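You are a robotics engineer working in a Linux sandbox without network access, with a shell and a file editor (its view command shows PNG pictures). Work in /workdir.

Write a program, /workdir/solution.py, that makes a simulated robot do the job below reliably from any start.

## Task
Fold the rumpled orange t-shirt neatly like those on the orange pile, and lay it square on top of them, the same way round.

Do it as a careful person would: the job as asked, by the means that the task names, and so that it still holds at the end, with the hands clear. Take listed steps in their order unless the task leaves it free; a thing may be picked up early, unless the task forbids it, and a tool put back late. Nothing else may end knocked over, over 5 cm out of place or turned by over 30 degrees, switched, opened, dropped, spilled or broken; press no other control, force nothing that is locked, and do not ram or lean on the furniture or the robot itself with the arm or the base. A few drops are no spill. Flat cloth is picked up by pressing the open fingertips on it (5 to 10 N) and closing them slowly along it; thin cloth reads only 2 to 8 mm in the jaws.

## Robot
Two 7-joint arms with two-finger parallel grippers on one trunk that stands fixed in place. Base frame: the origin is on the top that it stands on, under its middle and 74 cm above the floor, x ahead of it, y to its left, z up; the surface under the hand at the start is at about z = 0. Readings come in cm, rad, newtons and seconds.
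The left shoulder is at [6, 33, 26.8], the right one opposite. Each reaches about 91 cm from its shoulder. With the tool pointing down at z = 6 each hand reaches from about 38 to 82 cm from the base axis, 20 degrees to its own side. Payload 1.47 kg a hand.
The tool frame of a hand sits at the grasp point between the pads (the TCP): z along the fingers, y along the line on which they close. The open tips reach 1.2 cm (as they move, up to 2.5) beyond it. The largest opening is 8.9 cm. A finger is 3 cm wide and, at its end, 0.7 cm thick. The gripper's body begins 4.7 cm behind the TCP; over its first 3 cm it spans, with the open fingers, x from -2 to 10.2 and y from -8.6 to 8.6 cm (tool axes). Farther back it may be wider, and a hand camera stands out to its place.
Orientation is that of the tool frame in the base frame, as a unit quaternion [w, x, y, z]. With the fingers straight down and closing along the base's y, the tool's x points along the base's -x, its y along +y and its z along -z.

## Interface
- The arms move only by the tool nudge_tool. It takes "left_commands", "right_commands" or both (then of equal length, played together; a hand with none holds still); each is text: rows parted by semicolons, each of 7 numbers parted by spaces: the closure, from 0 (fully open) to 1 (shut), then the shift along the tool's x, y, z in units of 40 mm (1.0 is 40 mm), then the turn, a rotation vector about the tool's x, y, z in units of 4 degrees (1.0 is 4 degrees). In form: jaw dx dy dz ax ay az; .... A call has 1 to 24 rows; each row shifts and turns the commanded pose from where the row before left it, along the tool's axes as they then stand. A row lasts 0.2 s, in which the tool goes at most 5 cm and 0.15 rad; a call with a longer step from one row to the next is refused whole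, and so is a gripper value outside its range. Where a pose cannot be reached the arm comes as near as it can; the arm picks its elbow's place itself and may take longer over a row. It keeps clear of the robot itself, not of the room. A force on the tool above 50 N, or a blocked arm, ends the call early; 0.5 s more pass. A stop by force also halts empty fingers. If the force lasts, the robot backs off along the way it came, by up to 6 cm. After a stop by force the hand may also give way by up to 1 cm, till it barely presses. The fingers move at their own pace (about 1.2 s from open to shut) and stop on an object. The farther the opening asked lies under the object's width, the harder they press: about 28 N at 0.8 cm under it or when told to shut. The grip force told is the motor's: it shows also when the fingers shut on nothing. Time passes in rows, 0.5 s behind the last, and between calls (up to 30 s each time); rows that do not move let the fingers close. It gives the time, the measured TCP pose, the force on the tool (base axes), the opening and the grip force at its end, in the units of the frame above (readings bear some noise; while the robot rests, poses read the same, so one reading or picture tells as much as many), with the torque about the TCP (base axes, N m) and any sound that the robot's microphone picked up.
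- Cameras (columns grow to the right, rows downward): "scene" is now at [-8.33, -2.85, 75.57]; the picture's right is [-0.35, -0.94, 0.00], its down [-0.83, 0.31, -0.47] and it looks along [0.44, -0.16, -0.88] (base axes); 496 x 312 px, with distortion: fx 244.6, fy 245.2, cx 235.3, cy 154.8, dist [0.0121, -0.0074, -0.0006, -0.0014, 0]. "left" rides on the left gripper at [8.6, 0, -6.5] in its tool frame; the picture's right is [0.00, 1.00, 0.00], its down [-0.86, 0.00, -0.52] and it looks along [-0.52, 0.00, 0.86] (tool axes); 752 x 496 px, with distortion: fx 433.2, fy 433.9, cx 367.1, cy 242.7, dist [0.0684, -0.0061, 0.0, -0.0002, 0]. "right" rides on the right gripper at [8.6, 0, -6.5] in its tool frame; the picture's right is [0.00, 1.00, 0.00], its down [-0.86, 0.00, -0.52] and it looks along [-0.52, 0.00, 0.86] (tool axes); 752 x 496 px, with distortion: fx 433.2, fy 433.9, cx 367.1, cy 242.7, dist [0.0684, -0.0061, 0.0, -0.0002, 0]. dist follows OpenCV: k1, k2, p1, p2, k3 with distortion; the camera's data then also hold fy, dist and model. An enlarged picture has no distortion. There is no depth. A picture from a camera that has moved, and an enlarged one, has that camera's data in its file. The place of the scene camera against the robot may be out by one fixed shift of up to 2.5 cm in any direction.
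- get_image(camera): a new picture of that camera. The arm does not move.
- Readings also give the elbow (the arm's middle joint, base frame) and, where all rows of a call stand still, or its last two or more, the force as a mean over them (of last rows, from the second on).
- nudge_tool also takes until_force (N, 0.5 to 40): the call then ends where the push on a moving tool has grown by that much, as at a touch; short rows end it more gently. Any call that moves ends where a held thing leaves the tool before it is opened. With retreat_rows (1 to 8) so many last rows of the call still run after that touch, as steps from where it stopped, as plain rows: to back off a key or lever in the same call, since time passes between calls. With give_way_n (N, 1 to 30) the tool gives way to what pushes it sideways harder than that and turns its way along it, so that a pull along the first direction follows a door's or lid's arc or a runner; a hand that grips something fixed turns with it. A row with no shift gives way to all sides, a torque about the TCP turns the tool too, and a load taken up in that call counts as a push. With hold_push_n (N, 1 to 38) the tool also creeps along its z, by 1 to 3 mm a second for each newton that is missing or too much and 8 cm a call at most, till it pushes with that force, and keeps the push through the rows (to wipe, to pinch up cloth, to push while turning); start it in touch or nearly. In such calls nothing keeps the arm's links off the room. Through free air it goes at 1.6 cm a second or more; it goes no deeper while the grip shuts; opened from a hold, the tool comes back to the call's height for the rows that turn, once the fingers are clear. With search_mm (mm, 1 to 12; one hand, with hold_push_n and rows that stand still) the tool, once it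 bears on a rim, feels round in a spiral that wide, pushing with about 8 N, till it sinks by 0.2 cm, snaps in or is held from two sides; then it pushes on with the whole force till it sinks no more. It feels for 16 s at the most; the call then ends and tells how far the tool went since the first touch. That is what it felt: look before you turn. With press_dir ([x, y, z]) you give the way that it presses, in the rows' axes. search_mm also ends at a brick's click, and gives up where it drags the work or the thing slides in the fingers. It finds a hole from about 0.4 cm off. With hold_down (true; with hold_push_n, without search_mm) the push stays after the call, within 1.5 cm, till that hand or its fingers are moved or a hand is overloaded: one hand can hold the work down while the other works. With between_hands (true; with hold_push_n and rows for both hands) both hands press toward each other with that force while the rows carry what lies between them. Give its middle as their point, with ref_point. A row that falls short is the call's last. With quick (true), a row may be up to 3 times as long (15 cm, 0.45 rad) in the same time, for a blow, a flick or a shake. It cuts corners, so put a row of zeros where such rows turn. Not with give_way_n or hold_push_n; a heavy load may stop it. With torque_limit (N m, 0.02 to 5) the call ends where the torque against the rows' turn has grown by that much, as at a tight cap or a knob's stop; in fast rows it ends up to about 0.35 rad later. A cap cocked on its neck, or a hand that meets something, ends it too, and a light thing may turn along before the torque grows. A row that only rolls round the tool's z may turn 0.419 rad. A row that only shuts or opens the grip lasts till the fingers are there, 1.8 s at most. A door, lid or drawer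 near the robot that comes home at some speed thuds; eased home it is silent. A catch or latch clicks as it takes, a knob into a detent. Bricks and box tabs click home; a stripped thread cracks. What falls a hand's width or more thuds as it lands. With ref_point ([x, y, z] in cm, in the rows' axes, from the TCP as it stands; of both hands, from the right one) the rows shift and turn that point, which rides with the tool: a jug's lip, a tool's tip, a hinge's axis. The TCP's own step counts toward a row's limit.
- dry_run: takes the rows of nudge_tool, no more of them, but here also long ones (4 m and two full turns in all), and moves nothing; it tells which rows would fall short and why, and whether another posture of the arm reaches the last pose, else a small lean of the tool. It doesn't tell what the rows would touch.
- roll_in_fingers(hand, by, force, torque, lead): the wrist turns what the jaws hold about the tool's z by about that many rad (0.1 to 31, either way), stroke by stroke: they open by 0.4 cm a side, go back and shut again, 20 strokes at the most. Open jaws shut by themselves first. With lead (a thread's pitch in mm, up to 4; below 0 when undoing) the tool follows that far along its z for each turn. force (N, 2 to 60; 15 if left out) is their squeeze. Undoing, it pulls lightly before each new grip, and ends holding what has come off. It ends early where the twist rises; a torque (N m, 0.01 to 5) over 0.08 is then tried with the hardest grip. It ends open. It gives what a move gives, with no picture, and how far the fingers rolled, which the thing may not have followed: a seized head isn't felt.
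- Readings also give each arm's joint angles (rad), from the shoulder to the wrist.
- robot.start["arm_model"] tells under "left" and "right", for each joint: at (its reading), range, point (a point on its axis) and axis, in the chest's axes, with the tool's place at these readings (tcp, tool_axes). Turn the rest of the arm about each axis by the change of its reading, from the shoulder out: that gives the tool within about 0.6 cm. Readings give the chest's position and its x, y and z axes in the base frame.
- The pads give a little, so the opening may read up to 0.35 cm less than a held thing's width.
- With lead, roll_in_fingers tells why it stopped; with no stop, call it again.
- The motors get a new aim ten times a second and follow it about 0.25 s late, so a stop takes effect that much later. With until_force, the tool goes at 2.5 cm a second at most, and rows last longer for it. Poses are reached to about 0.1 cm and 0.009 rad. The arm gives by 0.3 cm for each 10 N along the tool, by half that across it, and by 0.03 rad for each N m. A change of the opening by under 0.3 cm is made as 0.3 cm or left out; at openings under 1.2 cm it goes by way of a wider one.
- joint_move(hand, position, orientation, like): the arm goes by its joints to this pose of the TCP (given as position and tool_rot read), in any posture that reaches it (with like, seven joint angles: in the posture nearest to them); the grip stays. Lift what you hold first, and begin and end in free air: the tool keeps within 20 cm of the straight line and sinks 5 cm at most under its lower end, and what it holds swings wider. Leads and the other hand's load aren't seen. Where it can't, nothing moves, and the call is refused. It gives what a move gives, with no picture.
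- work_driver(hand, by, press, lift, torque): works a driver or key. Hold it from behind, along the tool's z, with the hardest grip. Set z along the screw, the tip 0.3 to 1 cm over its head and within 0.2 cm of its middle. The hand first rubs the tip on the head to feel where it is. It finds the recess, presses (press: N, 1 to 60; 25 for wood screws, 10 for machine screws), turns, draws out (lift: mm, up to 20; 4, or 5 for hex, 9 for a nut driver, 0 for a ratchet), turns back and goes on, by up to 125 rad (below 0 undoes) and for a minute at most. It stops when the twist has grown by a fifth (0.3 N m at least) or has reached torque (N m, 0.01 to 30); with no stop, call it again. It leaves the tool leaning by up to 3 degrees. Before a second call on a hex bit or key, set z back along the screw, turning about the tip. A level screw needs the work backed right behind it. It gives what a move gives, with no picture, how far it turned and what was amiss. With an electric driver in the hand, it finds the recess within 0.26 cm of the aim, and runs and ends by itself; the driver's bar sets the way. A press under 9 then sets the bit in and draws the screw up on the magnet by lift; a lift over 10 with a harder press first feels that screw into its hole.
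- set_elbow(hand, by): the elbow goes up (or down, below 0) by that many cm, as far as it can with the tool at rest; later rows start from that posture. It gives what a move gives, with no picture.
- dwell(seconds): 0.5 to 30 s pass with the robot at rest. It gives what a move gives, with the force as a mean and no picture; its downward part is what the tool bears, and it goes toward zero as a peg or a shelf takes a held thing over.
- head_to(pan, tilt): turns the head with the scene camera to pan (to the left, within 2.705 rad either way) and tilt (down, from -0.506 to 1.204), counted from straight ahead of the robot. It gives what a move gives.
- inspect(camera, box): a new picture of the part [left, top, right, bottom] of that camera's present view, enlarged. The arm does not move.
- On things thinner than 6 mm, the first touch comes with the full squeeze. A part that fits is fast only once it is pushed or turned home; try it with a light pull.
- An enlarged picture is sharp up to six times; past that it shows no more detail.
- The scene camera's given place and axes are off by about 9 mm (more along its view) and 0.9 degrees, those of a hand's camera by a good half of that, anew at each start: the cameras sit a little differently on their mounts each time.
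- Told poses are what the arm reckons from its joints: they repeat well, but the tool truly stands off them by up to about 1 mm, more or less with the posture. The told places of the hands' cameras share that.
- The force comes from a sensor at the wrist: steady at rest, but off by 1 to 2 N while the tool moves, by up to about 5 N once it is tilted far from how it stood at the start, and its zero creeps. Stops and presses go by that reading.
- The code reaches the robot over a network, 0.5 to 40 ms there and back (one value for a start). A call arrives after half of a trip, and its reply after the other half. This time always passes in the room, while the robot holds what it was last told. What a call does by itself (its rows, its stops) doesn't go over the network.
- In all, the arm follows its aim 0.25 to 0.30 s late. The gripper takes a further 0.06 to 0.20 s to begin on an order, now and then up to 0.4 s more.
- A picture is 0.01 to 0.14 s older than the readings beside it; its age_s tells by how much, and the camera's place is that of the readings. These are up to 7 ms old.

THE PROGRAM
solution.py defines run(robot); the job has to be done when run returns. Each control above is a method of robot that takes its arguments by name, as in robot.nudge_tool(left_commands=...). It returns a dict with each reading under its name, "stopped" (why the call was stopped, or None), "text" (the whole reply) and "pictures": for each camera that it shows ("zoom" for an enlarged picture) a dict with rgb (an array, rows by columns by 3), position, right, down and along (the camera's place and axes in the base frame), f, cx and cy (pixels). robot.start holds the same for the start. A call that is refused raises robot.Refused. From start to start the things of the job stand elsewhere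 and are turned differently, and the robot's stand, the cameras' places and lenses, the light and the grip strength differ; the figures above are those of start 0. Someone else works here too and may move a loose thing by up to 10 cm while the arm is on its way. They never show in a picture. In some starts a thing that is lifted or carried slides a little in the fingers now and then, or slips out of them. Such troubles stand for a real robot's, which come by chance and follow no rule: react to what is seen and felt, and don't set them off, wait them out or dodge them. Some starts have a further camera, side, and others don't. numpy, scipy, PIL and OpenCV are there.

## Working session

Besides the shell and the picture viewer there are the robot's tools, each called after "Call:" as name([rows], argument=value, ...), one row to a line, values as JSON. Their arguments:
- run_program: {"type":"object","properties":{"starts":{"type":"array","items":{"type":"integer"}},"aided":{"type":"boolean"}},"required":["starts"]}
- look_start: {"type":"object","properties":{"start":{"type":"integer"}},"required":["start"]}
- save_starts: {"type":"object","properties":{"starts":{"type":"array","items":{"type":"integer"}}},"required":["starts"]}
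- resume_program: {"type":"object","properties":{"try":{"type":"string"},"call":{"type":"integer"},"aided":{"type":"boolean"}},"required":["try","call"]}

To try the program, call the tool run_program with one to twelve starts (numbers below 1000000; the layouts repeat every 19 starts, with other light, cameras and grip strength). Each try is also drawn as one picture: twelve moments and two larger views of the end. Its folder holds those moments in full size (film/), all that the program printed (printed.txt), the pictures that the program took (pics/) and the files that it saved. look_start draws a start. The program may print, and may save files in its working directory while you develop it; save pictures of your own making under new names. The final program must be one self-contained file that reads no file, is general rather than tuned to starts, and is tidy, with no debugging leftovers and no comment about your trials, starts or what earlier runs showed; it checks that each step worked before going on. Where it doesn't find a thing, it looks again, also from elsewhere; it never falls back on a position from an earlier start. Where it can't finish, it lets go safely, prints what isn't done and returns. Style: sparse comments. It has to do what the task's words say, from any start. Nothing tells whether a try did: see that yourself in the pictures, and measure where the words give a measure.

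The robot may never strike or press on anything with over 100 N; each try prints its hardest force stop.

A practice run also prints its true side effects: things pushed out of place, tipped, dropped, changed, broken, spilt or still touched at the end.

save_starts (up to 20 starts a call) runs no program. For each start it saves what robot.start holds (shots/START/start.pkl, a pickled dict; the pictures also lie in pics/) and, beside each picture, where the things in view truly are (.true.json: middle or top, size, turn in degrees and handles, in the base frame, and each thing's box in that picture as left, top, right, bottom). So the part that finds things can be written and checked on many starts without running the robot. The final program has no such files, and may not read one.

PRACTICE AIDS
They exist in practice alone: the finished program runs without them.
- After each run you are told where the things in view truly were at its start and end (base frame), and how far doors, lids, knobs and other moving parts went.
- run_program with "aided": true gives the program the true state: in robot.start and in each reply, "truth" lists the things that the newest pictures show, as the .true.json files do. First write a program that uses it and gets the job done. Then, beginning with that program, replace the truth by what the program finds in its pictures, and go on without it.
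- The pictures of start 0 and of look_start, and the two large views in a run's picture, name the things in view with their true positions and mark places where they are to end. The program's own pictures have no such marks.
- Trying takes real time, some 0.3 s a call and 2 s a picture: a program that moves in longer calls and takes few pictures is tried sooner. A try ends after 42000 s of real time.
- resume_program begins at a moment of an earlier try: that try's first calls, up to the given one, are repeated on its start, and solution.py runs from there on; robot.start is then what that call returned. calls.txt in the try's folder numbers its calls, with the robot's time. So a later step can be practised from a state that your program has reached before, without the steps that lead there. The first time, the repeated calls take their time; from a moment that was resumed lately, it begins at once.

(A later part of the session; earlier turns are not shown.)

```bash
cd /workdir; cat src/c_skills.py
```

```text
BITE = 2.2
HELD_SLEEVE, HELD_HEM = SLEEVE - [2.9, 0.8], HEM - [2.7, -1.3]
PARK = {"left": pose([38, 34], 42, 170, (12, 0)), "right": pose([38, -38], 36, 180, (8, 0))}
OVERHEAD = pose([41, -15], 53, 180, (23, 0))


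def camera_over(xy, height, yaw):
    """The pose from which the hand's camera looks straight down on a place."""
    return pose(xy + 4.2 * way(yaw), height - 11.7, yaw, -24 * way(yaw))


def grip(hand, edge, outward, prefer=170, lean=(0, 0), bite=BITE, gap=4.4, slope=0):
    """Open and shut pose for pinching an edge. The jaws are turned to stay level where the hand has to lean."""
    lean = in_reach(hand, pose(edge - outward * bite / 2, 0, 0, lean - outward * slope))[4:6]
    options = [way(heading(outward) + turn) for turn in sorted(range(-70, 71, 5), key=abs)]
    closing = min(options, key=lambda d: max(-slope - 4 - d @ lean, d @ lean - 3, 0))
    half = gap / 2 * (closing @ outward)
    middle = edge + outward * (half - bite)
    wide = pose(middle, 0, yaw_for(hand, middle, closing, prefer), lean, gap)
    return wide, change(wide, xy=middle - closing * half, gap=0)


def arc(start, end, lean, bow):
    """Poses that turn a held edge over, like a page, from where it is to the place `end`."""
    high = bow * dist(start, end) / 2
    path = []
    for angle in np.linspace(0, np.pi, 9)[1:]:
        part = (1 - np.cos(angle)) / 2
        p = start + (change(end, lean=lean) - start) * part
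        path.append(change(p, z=p[2] + high * np.sin(angle)))
    return path


class Job:
    def __init__(self, robot):
        self.arms = Arms(robot)
        self.mount = {h: np.zeros(6) for h in HANDS}
        self.edge = self.pile = self.size = self.top = self.mark = None

    # Looking

    def view(self, hand, z=0.5, behind_pile=True):
        pic = self.arms.picture(hand)
        screens = self.arms.fingers(hand)
        if behind_pile:
            screens.append(block(self.pile, self.size / 2 + 1.3, self.top + 0.3))
        return View(remounted(pic, self.mount[hand]), z, screens)

    def travel(self, goals):
        """Moves free hands, rising first where they are low."""
        arms = self.arms
        arms.go({h: [change(arms[h], z=max(arms[h][2], 16)), g, g] for h, g in goals.items()}, 11)

    def park(self, **goals):
        self.travel(goals)
        for h in goals:
            self.arms.centre_elbow(h)

    def shirt(self, hand):
        """A view from this hand, and the shirt in it."""
        view = self.view(hand)
        work = (np.abs(GRID[..., 1]) < 50) & (GRID[..., 0] > 3) & (GRID[..., 0] < self.edge + 1)
        blobs = [b & work for b in view.blobs() if area(b & work) > 40]
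        if not blobs:
            raise Setback("the shirt is not in view")
        return view, max(blobs, key=area)

    def overview(self):
        self.park(left=PARK["left"], right=OVERHEAD)
        return self.shirt("right")

    def folded_in(self, view):
        """The most rectangular patch with a print, as its patch and the middle of the print."""
        found = [(rectangle(b)[2], i, b) for i, b in enumerate(view.blobs()) if area(b) > 200 and area(view.print_on(b)) > 15]
        if not found or max(found)[0] < 0.78:
            return None
        blob = max(found)[2]
        return blob, np.r_[GRID[view.print_on(blob)].mean(0), view.z]

    def survey(self):
        """Finds the table's far edge and the pile, and lines the cameras up on the pile's print."""
        for shift in (0, -14, 14):
            self.park(left=pose([42, 25 + shift], 48, 180, (24, 0)), right=pose([44, -20 + shift], 50, 180, (30, 0)))
            views = {h: self.view(h, 5, False) for h in HANDS}
            found = self.folded_in(views["left"])
            if found:
                break
        else:
            raise Setback("the pile is not in view")
        mark = found[1]
        sightings = []

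        def sight(hand, goals):
            self.travel(goals)
            view = self.view(hand, mark[2], False)
            prints = [view.print_on(b) for b in view.blobs() if sample(b, mark[:2])[0] > 0]
            if not prints or area(prints[0]) < 15:
                raise Setback("the pile's print is not in view")
            sightings.append((hand, view.pic, project(view.pic, np.r_[GRID[prints[0]].mean(0), view.z])))

        self.mount = {h: np.zeros(6) for h in HANDS}
        above = np.maximum(mark[:2], [32, 22])
        bearing = {h: heading(above - BASE[h]) for h in HANDS}
        sight("left", {"left": camera_over(above, 50, bearing["left"] + 255), "right": pose([42, -28], 50, 180, (20, 0))})
        sight("left", {"left": camera_over(above, 50, bearing["left"] + 95)})
        sight("left", {"left": camera_over(mark[:2] + [18, 3], 50, 175)})
        sight("right", {"left": change(PARK["left"], xy=[36, 56]), "right": camera_over(above - [-6, 14], 55, bearing["right"] + 200)})
        self.mark, self.mount, miss = triangulate(sightings, mark)
        if miss > 4 or not 1 < self.mark[2] < 15:
            raise Setback("the sightings of the pile disagree")
        self.top = self.mark[2]
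        self.measure_pile(View(remounted(sightings[1][1], self.mount["left"]), self.top - 0.6))
        edges = [View(remounted(v.pic, self.mount[h]), 0).table_edge() for h, v in views.items()]
        if not any(edges):
            raise Setback("the table's edge is not in view")
        self.edge = max(e for e in edges if e)

    def measure_pile(self, view):
        found = self.folded_in(view)
        if not found:
            raise Setback("the pile is not in view")
        frame, self.size, _ = rectangle(found[0])
        self.pile = collar_first(view, found[0], frame, self.size)[0]
        self.mark = found[1]

    def room(self):
        """The y at which the pile begins."""
        return block(self.pile, self.size / 2 + 0.7, 0)[:, 1].min()

    # Gripping

    def pinch(self, grips, thick=0.0, clear=6.0):
        """Presses the open fingertips on the cloth and closes them along it."""
        arms = self.arms
        wide = {h: g[0] for h, g in grips.items()}
        arms.go({h: [change(arms[h], z=max(arms[h][2], clear + 4)), change(p, z=clear + 6), change(p, z=clear), resting(p, thick + 2.5), resting(p, thick + 2.5)]
                 for h, p in wide.items()}, 9)
        rest = {h: arms.force(h)[2] for h in grips}
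        height = {h: thick + 0.05 for h in grips}
        arms.go({h: [resting(p, height[h] + up) for up in (1.0, 0.3, 0, 0)] for h, p in wide.items()})
        for _ in range(6):
            push = {h: arms.force(h)[2] - rest[h] for h in grips}
            light = [h for h in grips if push[h] < 2.5 and height[h] > -0.05]
            for h in grips:
                height[h] = max(height[h] + np.clip((push[h] - 7) / 25, -0.28, 0.6), -0.1)
            if not light:
                break
            arms.go({h: [resting(p, height[h])] * 2 for h, p in wide.items()})
        arms.go({h: [resting(a + (b - a) * part, height[h]) for part in (0, 0.25, 0.5, 0.7)] + [change(resting(b, height[h]), gap=1.2), resting(b, height[h])]
                 for h, (a, b) in grips.items()})
        self.check_hold(*grips)

    def check_hold(self, *hands):
        for h in hands:
            if not self.arms.holds(h):
                raise Setback(f"the {h} hand holds no cloth")

    def carry(self, goals, step=6.5):
        """Moves hands that hold the shirt."""
        holding = [h for h in HANDS if self.arms.holds(h)]
        stopped = self.arms.go(goals, step)
        if stopped:
            raise Setback(stopped)
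        self.check_hold(*holding)

    def release(self, away):
        """Opens each hand where it is and draws it off the cloth in the given direction."""
        paths = {}
        for h, direction in away.items():
            p = change(self.arms[h], gap=3.6)
            paths[h] = [p, change(p, xy=p[:2] + 1.5 * direction, z=p[2] + 0.6), change(p, xy=p[:2] + 2.5 * direction, z=p[2] + 3), change(p, xy=p[:2] + 2.5 * direction, z=p[2] + 8)]
        self.arms.go(paths)

    # Spreading

    def take_heap(self, skip):
        """Takes the rumpled shirt by a part that sticks out; returns the hand that holds it."""
        view, blob = self.overview()
        points = GRID[grown(grown(blob, -1), 1)]
        middle = points.mean(0)
        tips = []
        for end, outward in sorted((tip_of(points, way(a)) for a in range(0, 360, 20)), key=lambda t: -dist(t[0], middle)):
            free = 13 < end[0] < self.edge - 2.5 and min(dist(end, b) for b in BASE.values()) > 17 and sample(grown(view.seen, -2.5), end)[0] > 0.5
            if free and all(dist(end, t[0]) > 7 for t in tips):
                tips.append((end, outward))
        if not tips:
            raise Setback("no part of the shirt can be reached")
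        end, outward = tips[skip % len(tips)]
        hand = min(HANDS, key=lambda h: abs(dist(end, BASE[h]) - 42))
        if hand == "left":
            self.travel({"right": PARK["right"]})
        self.pinch({hand: grip(hand, end, outward, bite=3.2, gap=5.4)}, thick=0.7, clear=10)
        return hand

    def take_lowest(self, holder):
        """Lets the shirt hang from one hand, lays it out, and takes what hung lowest with the other."""
        arms, free = self.arms, OTHER[holder]
        far = min(self.edge - 8, 47)
        start, end = np.array(([far, -25], [27, 17]) if holder == "left" else ([far, min(self.room() - 8, 2)], [far - 13, -41]))
        back = unit(start - end)
        turn = np.clip(arms[holder][3] - heading(arms[holder][:2] - BASE[holder]), 130, 230)
        high = pose(start, 54, heading(start - BASE[holder]) + turn, (10, 0), 0)
        low = pose(end, self.top + 7, heading(end - BASE[holder]) + turn, (0, 0), 0)
        aside = PARK[free]
        watch = pose(start + [1, 0] - 4 * back, 38, 180, (18, 0))
        self.carry({holder: [change(arms[holder], z=max(arms[holder][2], 25)), high, high, high], free: [aside]}, 7.5)
        arms.centre_elbow(free)
        self.carry({holder: [(high + low) / 2, low, low], free: [aside, (aside + watch) / 2, watch]}, 6)
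        view, blob = self.shirt(free)
        tip, outward = tip_of(GRID[blob], back)
        if dist(tip, end) < 24:
            self.release({holder: -back})
            self.travel({holder: PARK[holder]})
        self.pinch({free: grip(free, tip, outward, prefer=150)}, thick=0.1)

    def stretch(self, yaws, rise=0.0):
        """Hangs the shirt between the hands, the left one higher by `rise`, and returns how far apart they get."""
        arms = self.arms

        def apart(length):
            half = np.sqrt(length ** 2 - rise ** 2) / 2
            return {h: pose([42, -13 + SIGN[h] * half], 42 + SIGN[h] * rise / 2, yaws[h], (0, 0), 0) for h in HANDS}

        length = max(np.linalg.norm(arms["left"][:3] - arms["right"][:3]) - 3, 22)
        self.carry({h: [change(arms[h], z=max(arms[h][2], 14)), p, p] for h, p in apart(length).items()}, 7)
        arms.go(apart(60), 2, until_force=2.5)
        self.check_hold(*HANDS)
        return np.linalg.norm(arms["left"][:3] - arms["right"][:3])

    def line(self, x, y, width, z, lean, ahead=0.0, rise=0.0):
        """Both hands side by side, the right one at x, y, z and the left one `ahead` of it toward the robot."""
        return {"left": pose([x - ahead, y + width], z + rise, self.arms["left"][3], (lean, 0), 0),
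                "right": pose([x, y], z, self.arms["right"][3], (lean, 0), 0)}

    def sweep(self, *lines):
        self.carry({h: [line[h] for line in lines] for h in HANDS})

    def lay_out(self, length):
        """Draws the shirt over the far edge onto the table and keeps hold of it."""
        width, edge = length - 1.5, self.edge
        y = np.clip(self.room() - 2 - width, -40, -30)
        height = max(self.top + 3, 4.5 + (58 - edge) / 0.85)
        self.sweep(self.line(edge - 1, y + 3, width, 40, 20), self.line(edge + 2, y + 3, width, height, 22),
                   self.line(36, y, width, height, 15), self.line(24, y, width, height, 0))

    def take_apex(self):
        """With the shirt laid out along a diagonal, moves the left hand to the sleeve that sticks out."""
        arms = self.arms
        middle = (arms["left"][1] + arms["right"][1]) / 2
        self.release({"left": way(90)})
        self.park(left=pose([min(self.edge - 8, 48), middle + 6], 40, 170, (20, 0)))
        view, blob = self.shirt("left")
        tip, outward = tip_of(GRID[blob], way(0))
        beside_right = tip[1] < middle
        self.pinch({"left": grip("left", tip, outward, prefer=145 if beside_right else 260)})
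        return beside_right

    def take_hem(self):
        """With the shirt laid out by its sleeves, moves the right hand to the hem's left corner."""
        y = self.arms["left"][1]
        self.release({"right": way(-90)})
        self.park(right=pose([min(self.edge - 8, 48), y - 20], 40, 180, (20, 0)))
        view, blob = self.shirt("right")
        points = GRID[blob]
        corner, _ = tip_of(points[points[:, 0] > points[:, 0].max() - 12], way(45))
        self.pinch({"right": grip("right", corner - [1.3, 0], way(90), prefer=150)})

    def lay_by_side(self):
        """Lays the shirt by a sleeve and a hem corner. If its print comes up, takes it by the far side instead."""
        edge, (ahead, width) = self.edge, HELD_SLEEVE - HELD_HEM + [0, 0.5]
        y = np.clip(self.room() - 1.5 - NECK[1], -40, -28) + 1.3
        pause = self.line(edge - 25 + ahead, y, width, 4, 15, ahead, 2)
        pause["left"][4] = min(35, 2 * (edge - 36))
        self.sweep(self.line(edge + 1, y, width, 40, 20, 0, ahead), self.line(edge + 3, y, width, 5, 20, 0, ahead),
                   self.line(edge - 6, y, width, 3, 15, ahead - 2, 3), pause)
        view = self.view("left", 1.0)
        chest = np.linalg.norm(GRID - [edge - 3, y + 28], axis=2) < 10
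        if not any(area(view.print_on(b) & chest) > 6 for b in view.blobs()):
            end = self.line(np.clip(edge - 41, 19.5, 22), y, width, 1.0, 0, ahead)
            end["left"][4] = -18
            self.sweep(end)
            return True
        end = self.line(23, y, width, max(2, 4.5 + (57 - edge) / 0.85), 0, ahead)
        end["left"][[2, 4]] = 7.5 + (65 - edge) / 0.9, -18
        self.sweep(end)
        self.release({"left": way(90), "right": way(-90)})
        view, blob = self.overview()
        points = GRID[blob]
        sleeve, outward = tip_of(points[points[:, 1] > y + 16], way(0))
        corner, _ = tip_of(points[points[:, 1] < y + 16], way(-45))
        self.pinch({"left": grip("left", sleeve, outward, prefer=130), "right": grip("right", corner + [0, 1.3], way(0), prefer=90)})
        return False

    def spread(self, attempt):
        """Leaves the shirt flat and face down, collar to the left, with its near side in the hands."""
        arms = self.arms
        holder = self.take_heap(attempt)
        for turn in range(5):
            self.take_lowest(holder)
            if arms.holds(holder):
                length = self.stretch({"left": 90, "right": 90})
                if length > 48.5:
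                    break
                if turn == 2:
                    self.lay_out(length)
                    self.take_apex()
                    holder = "right"
                self.release({holder: way(90 * SIGN[holder])})
            holder = OTHER[holder]
        else:
            raise Setback("no two opposite corners were found")
        self.lay_out(length)
        if self.take_apex():
            yaws = {"left": 90, "right": 260}
        else:
            length = self.stretch({"left": 255, "right": 260})
            if not 39 < length < 50:
                raise Setback("the hands do not hold the two sleeves")
            self.lay_out(length)
            self.take_hem()
            yaws = {"left": 90, "right": 90}
        for _ in range(3):
            length = self.stretch(yaws, SLEEVE[0] - HEM[0])
            if not 29 < length < 41:
                raise Setback("the hands do not hold one side")
            if self.lay_by_side():
                return
            yaws = {"left": 90, "right": 90}
        raise Setback("the shirt does not come to lie face down")

    # Folding

    def turn_over(self, ends, lean, bow, away):
        self.carry({h: arc(self.arms[h], end, lean[h], bow) for h, end in ends.items()}, 4.6)
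        self.release({h: away for h in ends})

    def fold_near_side(self):
        arms = self.arms
        crease = self.size[0] / 2 + 0.6
        flap = {"left": HELD_SLEEVE[0] - crease, "right": HELD_HEM[0] - crease}
        expected = Frame(arms["right"][:2] + HELD_HEM * [1, -1], 90)
        ends = {h: change(arms[h], xy=arms[h][:2] + [2 * flap[h], 0], z=1.3) for h in HANDS}
        self.turn_over(ends, {h: (-25, 0) for h in HANDS}, 0.7, way(0))
        return expected

    def fold_far_side(self, expected):
        view, blob = self.overview()
        half = self.size[0] / 2
        known = view.seen & (GRID[..., 0] < self.edge - 0.5) & (expected.local(GRID)[..., 0] > 3 - half)
        frame, overlap, rim, misses = fit_outline(blob, known, OUTLINE, [Frame(expected.origin, 90 + a) for a in (-8, 0, 8)])
        u, v = frame.local(GRID[blob]).T
        near = [np.percentile(u[np.abs(v - at) < 4], 0.7) if (np.abs(v - at) < 4).any() else 0 for at in (6, 33)]
        body = rim[:, 0] < HEM[0] + 0.5
        self.note("near fold", frame.origin, frame.angle, overlap, near, np.percentile(np.abs(misses[body]), [50, 90, 100]), np.abs(misses[~body]).max())
        if overlap < 0.8:
            raise Setback("the shirt does not lie flat")
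        width = 2 * half + np.clip(-0.6 * (near[1] + half), -0.8, 0.8)
        line = [frame([side + width + 0.6, at]) for side, at in zip(near, (6, 33))]
        outward = -across(unit(line[1] - line[0]))
        points = GRID[blob & (GRID[..., 0] < self.edge - 0.6)]
        sleeve, pointing = tip_of(points[v[GRID[blob][:, 0] < self.edge - 0.6] > 20], frame.side)
        corner = min(frame([HEM[0] - misses[np.argmin(np.linalg.norm(rim - [HEM[0], 3], axis=1))], 1.6]), np.array([self.edge - 0.6, frame([HEM[0], 1.6])[1]]), key=lambda p: p[0])
        self.pinch({"left": grip("left", sleeve, unit(pointing + 2 * frame.side), prefer=130), "right": grip("right", corner, frame.side, prefer=90)})
        ends = {}
        for h in HANDS:
            p = self.arms[h]
            ends[h] = change(p, xy=p[:2] - 2 * outward * ((p[:2] - line[0]) @ outward), z=1.7)
        self.turn_over(ends, {h: 25 * outward for h in HANDS}, 0.7, -outward)

    def folded(self, z):
        """The frame at the right-hand end of the folded shirt, its size, and how well it fills that."""
        self.park(left=PARK["left"], right=OVERHEAD)
        view = self.view("right", z)
        blobs = view.blobs()
        if not blobs:
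            raise Setback("the shirt is not in view")
        frame, size, fill = rectangle(blobs[0])
        if abs(frame.up[1]) < 0.7:
            frame, size = Frame(frame.origin, frame.angle + 90), size[::-1]
        frame = Frame(frame.origin, frame.angle + 180 * (frame.up[1] < 0))
        self.note("folded", frame.origin, frame.angle, size, fill)
        return Frame(frame([0, -size[1] / 2]), frame.angle), size, fill

    def fold_hem(self):
        frame, (width, length), fill = self.folded(0.9)
        if abs(width - self.size[0]) > 6 or abs(length - NECK[1]) > 5 or fill < 0.7:
            raise Setback("the sides are not folded square")
        grips = {h: grip(h, frame([SIGN[h] * (width / 2 - 1.9), 0.3]), -frame.up, prefer=p, lean=-SIGN[h] * 12 * frame.side) for h, p in (("left", 245), ("right", 170))}
        self.pinch(grips, thick=0.25)
        crease = length - self.size[1] - 0.9
        ends = {}
        for h in HANDS:
            u, v = frame.local(self.arms[h][:2])
            ends[h] = change(self.arms[h], xy=frame([u, 2 * crease - v]), z=2.6, yaw=frame.angle + 90)
        self.turn_over(ends, {h: -SIGN[h] * 12 * frame.side - 25 * frame.up for h in HANDS}, 0.7, frame.up)

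    def stack(self):
        """Takes the folded shirt by its fold, and lays it on the pile with the other face up."""
        arms = self.arms
        frame, (width, length), fill = self.folded(1.2)
        if np.abs(np.subtract((width, length), self.size)).max() > 7 or fill < 0.7:
            raise Setback("the shirt is not folded square")
        self.travel({"left": camera_over(self.pile.origin + [3, 0], 50, 150), "right": change(OVERHEAD, xy=[42, -26])})
        self.measure_pile(self.view("left", self.top - 0.6, False))
        pile, slope, bite = self.pile, 20, 2.8
        spots = {"left": 1.9 - width / 2, "right": width / 2 - 1.9}
        grips = {h: grip(h, frame([u, 0]), -frame.up, prefer=150 if u > 0 else 240, lean=-1.6 * u * frame.side, bite=bite, gap=5.5, slope=slope) for h, u in spots.items()}
        self.pinch(grips, thick=0.1)
        turn = wrap(pile.angle + 180 - frame.angle)

        def held(place, z, lean):
            """Both hands across a frame whose v runs toward the pile's far end."""
            return {h: pose(place([u, 0]), z, place.angle + 90, -1.6 * u * place.side - lean * place.up, 0) for h, u in spots.items()}

        def over(v, z, lean):
            return held(Frame(pile([0, -v]), frame.angle + turn), self.top + z, lean)

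        half = self.size[1] / 2
        start = over(-half - 0.5, length + 1, 15)
        midway = Frame((frame([0, 14]) + pile([0, half])) / 2 + [5, 0], frame.angle + turn / 2)
        self.sweep(held(Frame(frame([0, 9]), frame.angle), 14, -5), held(Frame(frame([0, 15]), frame.angle), length + 6, 0),
                   held(midway, self.top + length + 2, 5), start, start, start)
        end = length / 2 - bite
        self.carry({h: [over(v, z, lean)[h] for v, z, lean in ((-half, length - 4, 15), (-2, 11, 20), (end - 3, 4, 28), (end, 1.5, 30))] for h in HANDS}, 4)
        self.release({h: -pile.up for h in HANDS})

    def let_go(self):
        arms = self.arms
        holding = [h for h in HANDS if arms.holds(h)]
        if holding and max(arms[h][2] for h in holding) > 18:
            shift = [min(self.edge - 14, 36), -14] - np.mean([arms[h][:2] for h in holding], axis=0)
            arms.go({h: [change(arms[h], xy=arms[h][:2] + shift, z=z) for z in (max(arms[h][2], 30), 14)] for h in holding}, 6)
        arms.go({h: change(arms[h], gap=SPAN) for h in HANDS})
        self.park(**PARK)

    def note(self, *a): pass


def run(robot):
    job = Job(robot)
    job.survey()
    job.note("survey", job.edge, job.pile.origin, job.pile.angle, job.size, job.top, job.mount)
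    for attempt in range(3):
        try:
            job.spread(attempt)
            job.fold_far_side(job.fold_near_side())
            job.fold_hem()
            job.stack()
            job.park(**PARK)
            return
        except Setback as setback:
            job.note("SETBACK", setback)
            job.let_go()
```

```bash
cd /workdir; cat src/dev.py; cat cal.py; cat rec.py; cat lib.py
```

```text
# ---- development only
import pickle, time, traceback
np.set_printoptions(precision=1, suppress=True, linewidth=250)
T0 = time.time(); LIMIT = 6800; _log = open("log.txt", "w"); _run = run
class TimeUp(Exception): pass
def log(*a): print(*[round(float(x), 2) if isinstance(x, (float, np.floating)) else np.array(x) if isinstance(x, list) else x for x in a], file=_log, flush=True)

class Spy:
    def __init__(s, robot):
        s.r = robot; s.start = robot.start; s.Refused = robot.Refused; s.last = dict(robot.start); s.n = 0; s.stage = ""; s.job = None; s.shirt = None; s.cam = None
        pics = s.start["pictures"]
        if "scene" in pics and "side" not in pics:
            s.cam = ("scene", None); s.call("head_to", pan=-0.1, tilt=1.1)
        for c in ("scene", "side"):
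            if c in pics and pics[c]["position"][0] > 300 and pics[c]["position"][1] < 250 and not s.cam:
                uv = project(pics[c], np.array([[x, y, z] for x in (10, 62) for y in (-48, 45) for z in (-12, 58)], float))
                s.cam = (c, [int(v) for v in (*uv.min(0), *uv.max(0))])
    def call(s, name, **k):
        if time.time() - T0 > LIMIT and s.stage != "end": raise TimeUp()
        try: out = getattr(s.r, name)(**k)
        except s.Refused as e: log("   REFUSED", name, str(e)[:300]); raise
        s.n += 1; s.last.update(out)
        s.shirt = next((t for t in out.get("truth") or [] if t["name"] == "orange t-shirt"), s.shirt)
        if name in ("nudge_tool", "joint_move", "set_elbow"):
            o = s.last; rows = max([v.count(";") + 1 for v in k.values() if isinstance(v, str)], default=0)
            log(f"   #{s.n} {name[:5]}{rows} t={o['t']:.1f} r={time.time() - T0:.0f}", *[f"{h[0]}{np.array(o[h + '_position'])} F{np.array(o[h + '_wrist_force'])} w{o[h + '_gripper_width']} q{np.array(o[h + '_joint angles'][:3])}" for h in HANDS],
                (o["stopped"] or "")[:110], *[l[:200] for l in o["text"].split("\n") if "short" in l or "sound" in l or "thud" in l])
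            if name == "nudge_tool" and s.stage not in ("survey", "") and min(o[h + "_gripper_width"] for h in HANDS) < 4: s.shot()
        if name == "get_image" and k["camera"] in HANDS:
            j = s.job; o = s.last
            pickle.dump({"pic": out["pictures"][k["camera"]], "truth": out.get("truth"), "state": {a: v for a, v in o.items() if a not in ("pictures", "truth")}, "hand": k["camera"],
                         "job": j and {a: v if a != "pile" or v is None else (v.origin, v.angle) for a, v in vars(j).items() if a != "arms"}}, open(f"v{s.n:03d}_{s.stage}.pkl", "wb"))
        return out
    def shot(s):
        if not s.cam: return
        n = s.n
        out = s.call("inspect", camera=s.cam[0], box=s.cam[1]) if s.cam[1] else s.call("get_image", camera=s.cam[0])
        cv2.imwrite(f"s{n:03d}_{s.stage}.jpg", out["pictures"]["zoom" if s.cam[1] else s.cam[0]]["rgb"][:, :, ::-1])
    def __getattr__(s, name): return lambda **k: s.call(name, **k)

def run(robot):
    spy = Spy(robot)
    Job.note = lambda self, *a: log("NOTE", *a)
    def hook(name):
        f = getattr(Job, name)
        def g(self, *a, **k):
            spy.job = self; before, spy.stage = spy.stage, name; r = "FAIL"
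            try: r = f(self, *a, **k); return r
            finally:
                t = spy.shirt
                log(f"{name} ->", r if isinstance(r, (str, bool, float, np.bool_)) else "", f"t={spy.last['t']:.0f}", *([f"hem {t['own_corners'][:2]} sleeves {t['own_corners'][2:]} neck {t['neck']} open {t['lies_open']} top {t['top_z']}"] if t and "own_corners" in t else []))
                spy.stage = before
        setattr(Job, name, g)
    for name in STAGES: hook(name)
    try: _run(spy)
    except TimeUp: log("TIME UP")
    except Exception: log(traceback.format_exc()); print(traceback.format_exc()[-600:])
    spy.stage = "end"
    try:
        j = spy.job
        if not any(j.arms.holds(h) for h in HANDS):
            j.travel({"left": camera_over(j.pile.origin + [3, 0], 45, 150), "right": OVERHEAD if j.pile.origin[1] > 25 else change(OVERHEAD, xy=[42, -26])}); j.arms.picture("right"); j.arms.picture("left")
            j.travel({"left": pose(j.pile.origin + [24, 4], 12, 20 + 300, (5, 0))}) if False else None
            log("TRUTH", spy.last.get("truth"))
    except Exception: log(traceback.format_exc())
STAGES = "survey take_heap take_lowest stretch lay_out take_apex take_hem lay_by_side fold_near_side fold_far_side fold_hem stack let_go".split()
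from lib import *
import itertools,time
def rays(pic,px,e):
    K=np.array([[pic['f']*(1+e[6]/100),0,pic['cx']],[0,pic['fy']*(1+e[6]/100),pic['cy']],[0,0,1]])
    D=np.array(pic['dist'],float); D[0]+=e[7]/100 if len(e)>7 else 0
    q=cv2.undistortPoints(px.reshape(-1,1,2).astype(np.float64),K,D)[:,0]
    p=remounted(pic,e[:6]); d=np.c_[q,np.ones(len(q))]@np.array([p['right'],p['down'],p['along']])
    return p['position'],d/np.linalg.norm(d,axis=1)[:,None]
def meet(o1,d1,o2,d2):
    b=o2-o1; n=np.cross(d1,d2); nn=(n*n).sum(1)+1e-12
    t1=(np.cross(b,d2)*n).sum(1)/nn; t2=(np.cross(b,d1)*n).sum(1)/nn
    gap=(n@b)/np.sqrt(nn)
    return gap/np.hypot(t1,t2)*433,(o1+t1[:,None]*d1+o2+t2[:,None]*d2)/2,np.minimum(t1,t2)
sift=cv2.SIFT_create(contrastThreshold=0.02)
def calib(files,npar=7,show=True):
    S=[]
    for f in files:
        d=pickle.load(open(f,'rb')); g=cv2.cvtColor(d['pic']['rgb'],cv2.COLOR_RGB2GRAY); k,de=sift.detectAndCompute(g,None)
        S.append((d['hand'],d['pic'],np.array([p.pt for p in k]),de))
    pairs=[]; z=np.zeros(npar)
    for a,b in itertools.combinations(S,2):
        if np.linalg.norm(a[1]['position']-b[1]['position'])<4: continue
        m=[(x.queryIdx,x.trainIdx) for x,y in cv2.BFMatcher().knnMatch(a[3],b[3],k=2) if x.distance<0.75*y.distance]
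        if not m: continue
        i,j=np.array(m).T; e,P,t=meet(*rays(a[1],a[2][i],z),*rays(b[1],b[2][j],z)); ok=(abs(e)<14)&(t>20)&(t<250)
        if ok.sum()>4: pairs.append((a[0],a[1],a[2][i[ok]],b[0],b[1],b[2][j[ok]]))
    def res(x,full=False):
        E=dict(zip(HANDS,x.reshape(2,-1))); o=[meet(*rays(p,u,E[h]),*rays(q,v,E[g])) for h,p,u,g,q,v in pairs]
        if full: return o
        return np.concatenate([r[0] for r in o]+[x*0.3])
    t=time.time(); fit=least_squares(res,np.zeros(2*npar),loss='cauchy',f_scale=0.5)
    o=res(fit.x,True); e=np.concatenate([r[0] for r in o]); P=np.vstack([r[1] for r in o])[abs(e)<1]
    sd=np.sqrt(np.diag(np.linalg.inv(fit.jac.T@fit.jac)))*0.3
    if show:
        print('n',[len(p[2]) for p in pairs],'med',np.median(abs(e)).round(2),'t',round(time.time()-t,1)); print(fit.x.reshape(2,-1)); print('sd',sd.reshape(2,-1))
        print('floor',np.median(P[P[:,2]<-50,2]).round(1),(P[:,2]<-50).sum(),'table',np.median(P[abs(P[:,2])<2,2]).round(2),(abs(P[:,2])<2).sum())
        p=[t for t in d['truth'] if t['name'].startswith('folded')][0]['centre']; m=np.linalg.norm(P[:,:2]-p[:2],axis=1)<7; print('pile',np.median(P[m,2]).round(2),m.sum())
    return fit.x
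if __name__=='__main__':
  for s in (0,2,7,9,11,13):
    print('start',s); calib(sorted(glob.glob(f'runs/009_start{s}/v*survey.pkl'))+sorted(glob.glob(f'runs/009_start{s}/v*heap.pkl'))[:1])
from lib import *
import pk,time
MM=pickle.load(open('tmp/mounts009.pkl','rb'))
def spaced(line, spacing=0.8):
    parts=[(np.linspace(a,b,2*n+1)[1::2], np.tile(-across(unit(b-a)),(n,1))) for a,b in zip(line,line[1:]) for n in [max(1,round(dist(a,b)/spacing))]]
    return [np.vstack(p) for p in zip(*parts)]
class Shape:
    def __init__(self, cloth, known):
        self.cloth, self.known, self.points = cloth, known, GRID[cloth]
        inside = cv2.distanceTransform((cloth | ~known).astype(np.uint8), cv2.DIST_L2, 5)
        outside = cv2.distanceTransform((~cloth).astype(np.uint8), cv2.DIST_L2, 5)
        self.field = (outside - inside + np.where(cloth, 0.5, -0.5)) * CELL
        self.sure = grown(known, -0.6).astype(np.float32)
        rim = max(cv2.findContours(cloth.astype(np.uint8), cv2.RETR_EXTERNAL, cv2.CHAIN_APPROX_NONE)[0], key=len)
        self.corners = CORNER + CELL * cv2.approxPolyDP(rim, 0.6 / CELL, True)[:, 0, ::-1]
    def misses(self, frame, rim, normals):
        on, within = frame(rim), frame(rim - 0.8*normals)
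        gap = sample(self.field, on)
        return gap, (sample(self.sure, on) > 0.5), (sample(self.field, within) < gap - 0.45)
    def find(self, line, corner):
        rim, normals = spaced(line)
        def cost(f):
            gap, sure, faces = self.misses(f, rim, normals)
            return np.where(sure, np.where(faces, np.minimum(np.abs(gap), 1.5), 1.5), 1.2).mean()
        def res(x):
            gap, sure, _ = self.misses(Frame(x[:2] - Frame((0,0),x[2])(corner), x[2]), rim, normals); return gap*sure
        def at(x): return Frame(x[:2] - Frame((0,0),x[2])(corner), x[2])
        guesses = sorted((np.r_[c, a] for c in self.corners for a in range(0,360,6)), key=lambda x: cost(at(x)))[:6]
        fits = [at(least_squares(res, g, loss="cauchy", f_scale=0.4, x_scale=[1, 1, 3], max_nfev=20,
                          jac=lambda x: np.transpose([(res(x + d) - res(x - d)) / (2 * d.max()) for d in np.diag([0.2, 0.2, 0.8])])).x) for g in guesses]
        best = min(fits, key=cost)
        return best, cost(best)
SP=np.array([(16.2,21.6),ARMPIT,CUFF,SLEEVE,SHOULDER]); HP=np.array([(-16.1,10),(-16.1,0),HEM,(16.1,10)])
def draw(v,shape,items,name,k=1.0):
    im=pk.ortho(v.pic,2,70,-55,30,5*k); px=lambda P:np.round(np.c_[(30-P[:,1]),(70-P[:,0])]*5*k).astype(np.int32)
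    y=34
    for label,f,c,line,col in items:
        if c<0.5:
            cv2.polylines(im,[px(f(OUTLINE))],True,col,1); cv2.polylines(im,[px(f(line))],False,col,2)
        cv2.putText(im,f'{label} {c:.2f}',(4,y),0,0.5,col,2); y+=16
    cv2.putText(im,name,(4,16),0,0.5,(0,255,255),2); return im
if __name__=='__main__':
    ims=[]
    for f in sorted(glob.glob('runs/009*/v*apex.pkl')+glob.glob('runs/009*/v*hem.pkl')+glob.glob('runs/009*/v*far_side.pkl')):
        s=int(f.split('start')[1].split('/')[0]); d=pickle.load(open(f,'rb')); j=d['job']
        scr=FakeArms(d['state']).fingers(d['hand'])+[block(Frame(*j['pile']),j['size']/2+1.3,6.3)]
        v=View(remounted(d['pic'],MM[s][HANDS.index(d['hand'])]),0.5,scr)
        b=v.blobs()[0]; t=time.time(); sh=Shape(b,v.seen&(GRID[...,0]<j['edge']+1))
        it=[('S+',*sh.find(SP,SLEEVE),SP,(0,255,0)),('S-',*sh.find(SP[::-1]*[-1,1],SLEEVE*[-1,1]),SP[::-1]*[-1,1],(255,255,0)),('H',*sh.find(HP,HEM),HP,(255,0,0))]
        ims.append(draw(v,sh,it,f.split('start')[1][:-4]))
    print(time.time()-t); pk.grid(ims,5)
import pickle,glob,sys,numpy as np,cv2
np.set_printoptions(precision=2,suppress=True,linewidth=220)
src=''.join(open(f'/workdir/src/{n}.py').read() for n in ('a_motion','b_vision','c_skills'))
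exec(compile(src,'sol','exec'))
class FakeArms(Arms):
    def __init__(s,state): s.state=state
def loadv(f,z=0.5,pile=True,mount=False):
    d=pickle.load(open(f,'rb')); a=FakeArms(d['state']); scr=a.fingers(d['hand']); j=d.get('job')
    if pile and j and j.get('pile') is not None: scr.append(block(Frame(*j['pile']),j['size']/2+1.3,j['top']+0.3))
    pic=remounted(d['pic'],j['mount'][d['hand']]) if mount else d['pic']
    return d,View(pic,z,scr)
```

```bash
cd /workdir; ls runs sim; wc -l sim/*.py; cat lg.py gr.py sh.py pk.py
```

```text
runs:
002_start1
003_start0
004_start0
004_start2
005_start1
005_start11
005_start12
005_start14
005_start18
005_start3
005_start6
005_start7
006_start14
007_start10
007_start15
007_start4
007_start5
007_start6
007_start8
008_start10
008_start15
008_start4
008_start5
008_start6
008_start8
009_start0
009_start11
009_start13
009_start2
009_start7
009_start9

sim:
cloth.py
draw.py
go.py
godev.py
heaps
jit.py
mock.py
t1.py
t2.py
x1.py
x2.py
x3.py
  266 sim/cloth.py
   51 sim/draw.py
   34 sim/go.py
    4 sim/godev.py
  235 sim/jit.py
  207 sim/mock.py
   27 sim/t1.py
    5 sim/t2.py
   27 sim/x1.py
   13 sim/x2.py
   13 sim/x3.py
  882 total
import sys,re
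# lg.py run start from to
r,a,b=sys.argv[1],int(sys.argv[2]),int(sys.argv[3]); on=a<=1
for l in open(f'/workdir/runs/{r}/log.txt'):
    m=re.match(r'   #(\d+) ',l)
    if m:
        on=a<=int(m.group(1))<=b
        l=re.sub(r' q\[[^\]]*\]','',l) if len(sys.argv)<5 else l
        l=re.sub(r'\[\s+','[',re.sub(r'\s+',' ',l)).replace('the force on the tool changed by as much as was asked','FORCE').replace('stopped in row','stop').replace('nudge','n')
        l=re.sub(r'; the com.*','',l); l=re.sub(r'(\d)\. ',r'\1 ',l); l=re.sub(r'(\d)\.\]',r'\1]',l); l=re.sub(r' r=\d+','',l)
        if on: print(l[:230])
    elif on: print(l[:60].split(' hem')[0].rstrip())
import sys,re
for r in sys.argv[1:]:
    print('==',r); last={'l':8.9,'r':8.9}; pend=[]; out=[]
    for l in open(f'/workdir/runs/{r}/log.txt'):
        m=re.match(r'   #(\d+) (\w+) t=([\d.]+)',l)
        if m:
            for h,p,F,w in re.findall(r'([lr])\[([^\]]*)\] F\[([^\]]*)\] w([\d.]+)',l):
                w=float(w); F=[float(v) for v in F.split()]
                if w<2 and last[h]>2: pend.append(f"#{m.group(1)} {h}GRIP {w} Fz{F[2]:.0f} z{float(p.split()[2]):.1f}")
                elif w<2 and abs(w-last[h])>0.05: pend.append(f"#{m.group(1)} {h} {last[h]}>{w}")
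                last[h]=w
        elif '->' in l:
            if pend: print('  ',l.split(' t=')[0][:26].ljust(26),'; '.join(pend)); pend=[]
        elif 'SETBACK' in l: print('  ',l.strip()[:80])
import sys,glob,cv2,re,pk
# sh.py run cols scale n n n ...
r,cols,k=sys.argv[1],int(sys.argv[2]),float(sys.argv[3]); ims=[]
for n in sys.argv[4:]:
    rr=r
    if ':' in n: s,n=n.split(':'); rr=r.split('start')[0]+'start'+s
    if n[0]=='v':
        f=glob.glob(f'/workdir/runs/{rr}/v{int(n[1:]):03d}_*.pkl')[0]; im=pk.load(f,sc=k*0.66)
    elif n[0]=='o':
        f=glob.glob(f'/workdir/runs/{rr}/v{int(n[1:]):03d}_*.pkl')[0]; im=pk.ortho_file(f,5,68,-50,30,6*k)
    else:
        f=glob.glob(f'/workdir/runs/{rr}/s{int(n):03d}_*.jpg')[0]; im=cv2.imread(f); im=cv2.resize(im,(int(496*k),int(496*k*im.shape[0]/im.shape[1])),interpolation=cv2.INTER_AREA if im.shape[1]>496*k else cv2.INTER_CUBIC)
        cv2.putText(im,f.split('start')[-1][:-4],(4,16),0,0.55,(0,255,255),2)
    ims.append(im)
pk.grid(ims,cols)
import sys,cv2,numpy as np,pickle,os
def project(pic,P):
    P=np.atleast_2d(np.array(P,float))-pic['position']
    c=np.stack([P@pic['right'],P@pic['down'],P@pic['along']],1)
    x,y=c[:,0]/c[:,2],c[:,1]/c[:,2]; r2=x*x+y*y
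    k=pic.get('dist',np.zeros(5)); f=1+k[0]*r2+k[1]*r2*r2
    return np.stack([pic['f']*(x*f+2*k[2]*x*y+k[3]*(r2+2*x*x))+pic['cx'],pic.get('fy',pic['f'])*(y*f+k[2]*(r2+2*y*y)+2*k[3]*x*y)+pic['cy']],1)
def load(f,crop=None,sc=1,marks=True):
    d=pickle.load(open(f,'rb')); pic=d['pic']; im=pic['rgb'][:,:,::-1].copy()
    t=next((t for t in d.get('truth') or [] if t['name']=='orange t-shirt'),None)
    uv=project(pic,t['own_corners']+[t['neck']]) if t and marks else []
    if crop: im=im[crop[1]:crop[3],crop[0]:crop[2]]; uv=[p-crop[:2] for p in uv]
    im=cv2.resize(im,None,fx=sc,fy=sc,interpolation=cv2.INTER_AREA if sc<1 else cv2.INTER_CUBIC)
    for p,c in zip(uv,[(255,0,0),(255,0,0),(0,255,0),(0,255,0),(255,255,0)]):
        if np.abs(p).max()<5000: cv2.circle(im,tuple(int(v*sc) for v in p),4,c,1)
    cv2.putText(im,f.split('start')[-1][:-4],(4,16),0,0.55,(0,255,255),2)
    return im
def grid(ims,cols,out='/workdir/tmp/m.png'):
    H=max(i.shape[0] for i in ims);W=max(i.shape[1] for i in ims)
    ims=[cv2.copyMakeBorder(i,0,H-i.shape[0],0,W-i.shape[1],0) for i in ims]
    while len(ims)%cols: ims.append(ims[0]*0)
    cv2.imwrite(out,np.vstack([np.hstack(ims[i:i+cols]) for i in range(0,len(ims),cols)]))
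def ortho(pic,x0=0,x1=70,y0=-60,y1=45,k=8,z=0.3):
    X,Y=np.meshgrid(np.arange(x1,x0,-1/k),np.arange(y1,y0,-1/k),indexing='ij')
    uv=project(pic,np.stack([X.ravel(),Y.ravel(),np.full(X.size,z)],1)).reshape(*X.shape,2).astype(np.float32)
    im=cv2.remap(pic['rgb'][:,:,::-1].copy(),uv[...,0],uv[...,1],cv2.INTER_CUBIC)
    return im
def ortho_file(f,x0=0,x1=70,y0=-60,y1=45,k=8,z=0.3,ticks=True):
    d=pickle.load(open(f,'rb')); im=ortho(d['pic'],x0,x1,y0,y1,k,z)
    px=lambda p:(int((y1-p[1])*k),int((x1-p[0])*k))
    if ticks:
        for x in range(-20,80,10):
            for y in range(-70,60,10): cv2.drawMarker(im,px((x,y)),(255,255,255),cv2.MARKER_CROSS,5,1)
    t=next((t for t in d.get('truth') or [] if t['name']=='orange t-shirt'),None)
    if t:
        for p,c in zip(t['own_corners']+[t['neck']],[(255,0,0),(255,0,0),(0,255,0),(0,255,0),(255,255,0)]): cv2.circle(im,px(p),4,c,1)
    cv2.putText(im,f.split('start')[-1][:-4],(4,16),0,0.55,(0,255,255),2)
    return im
```

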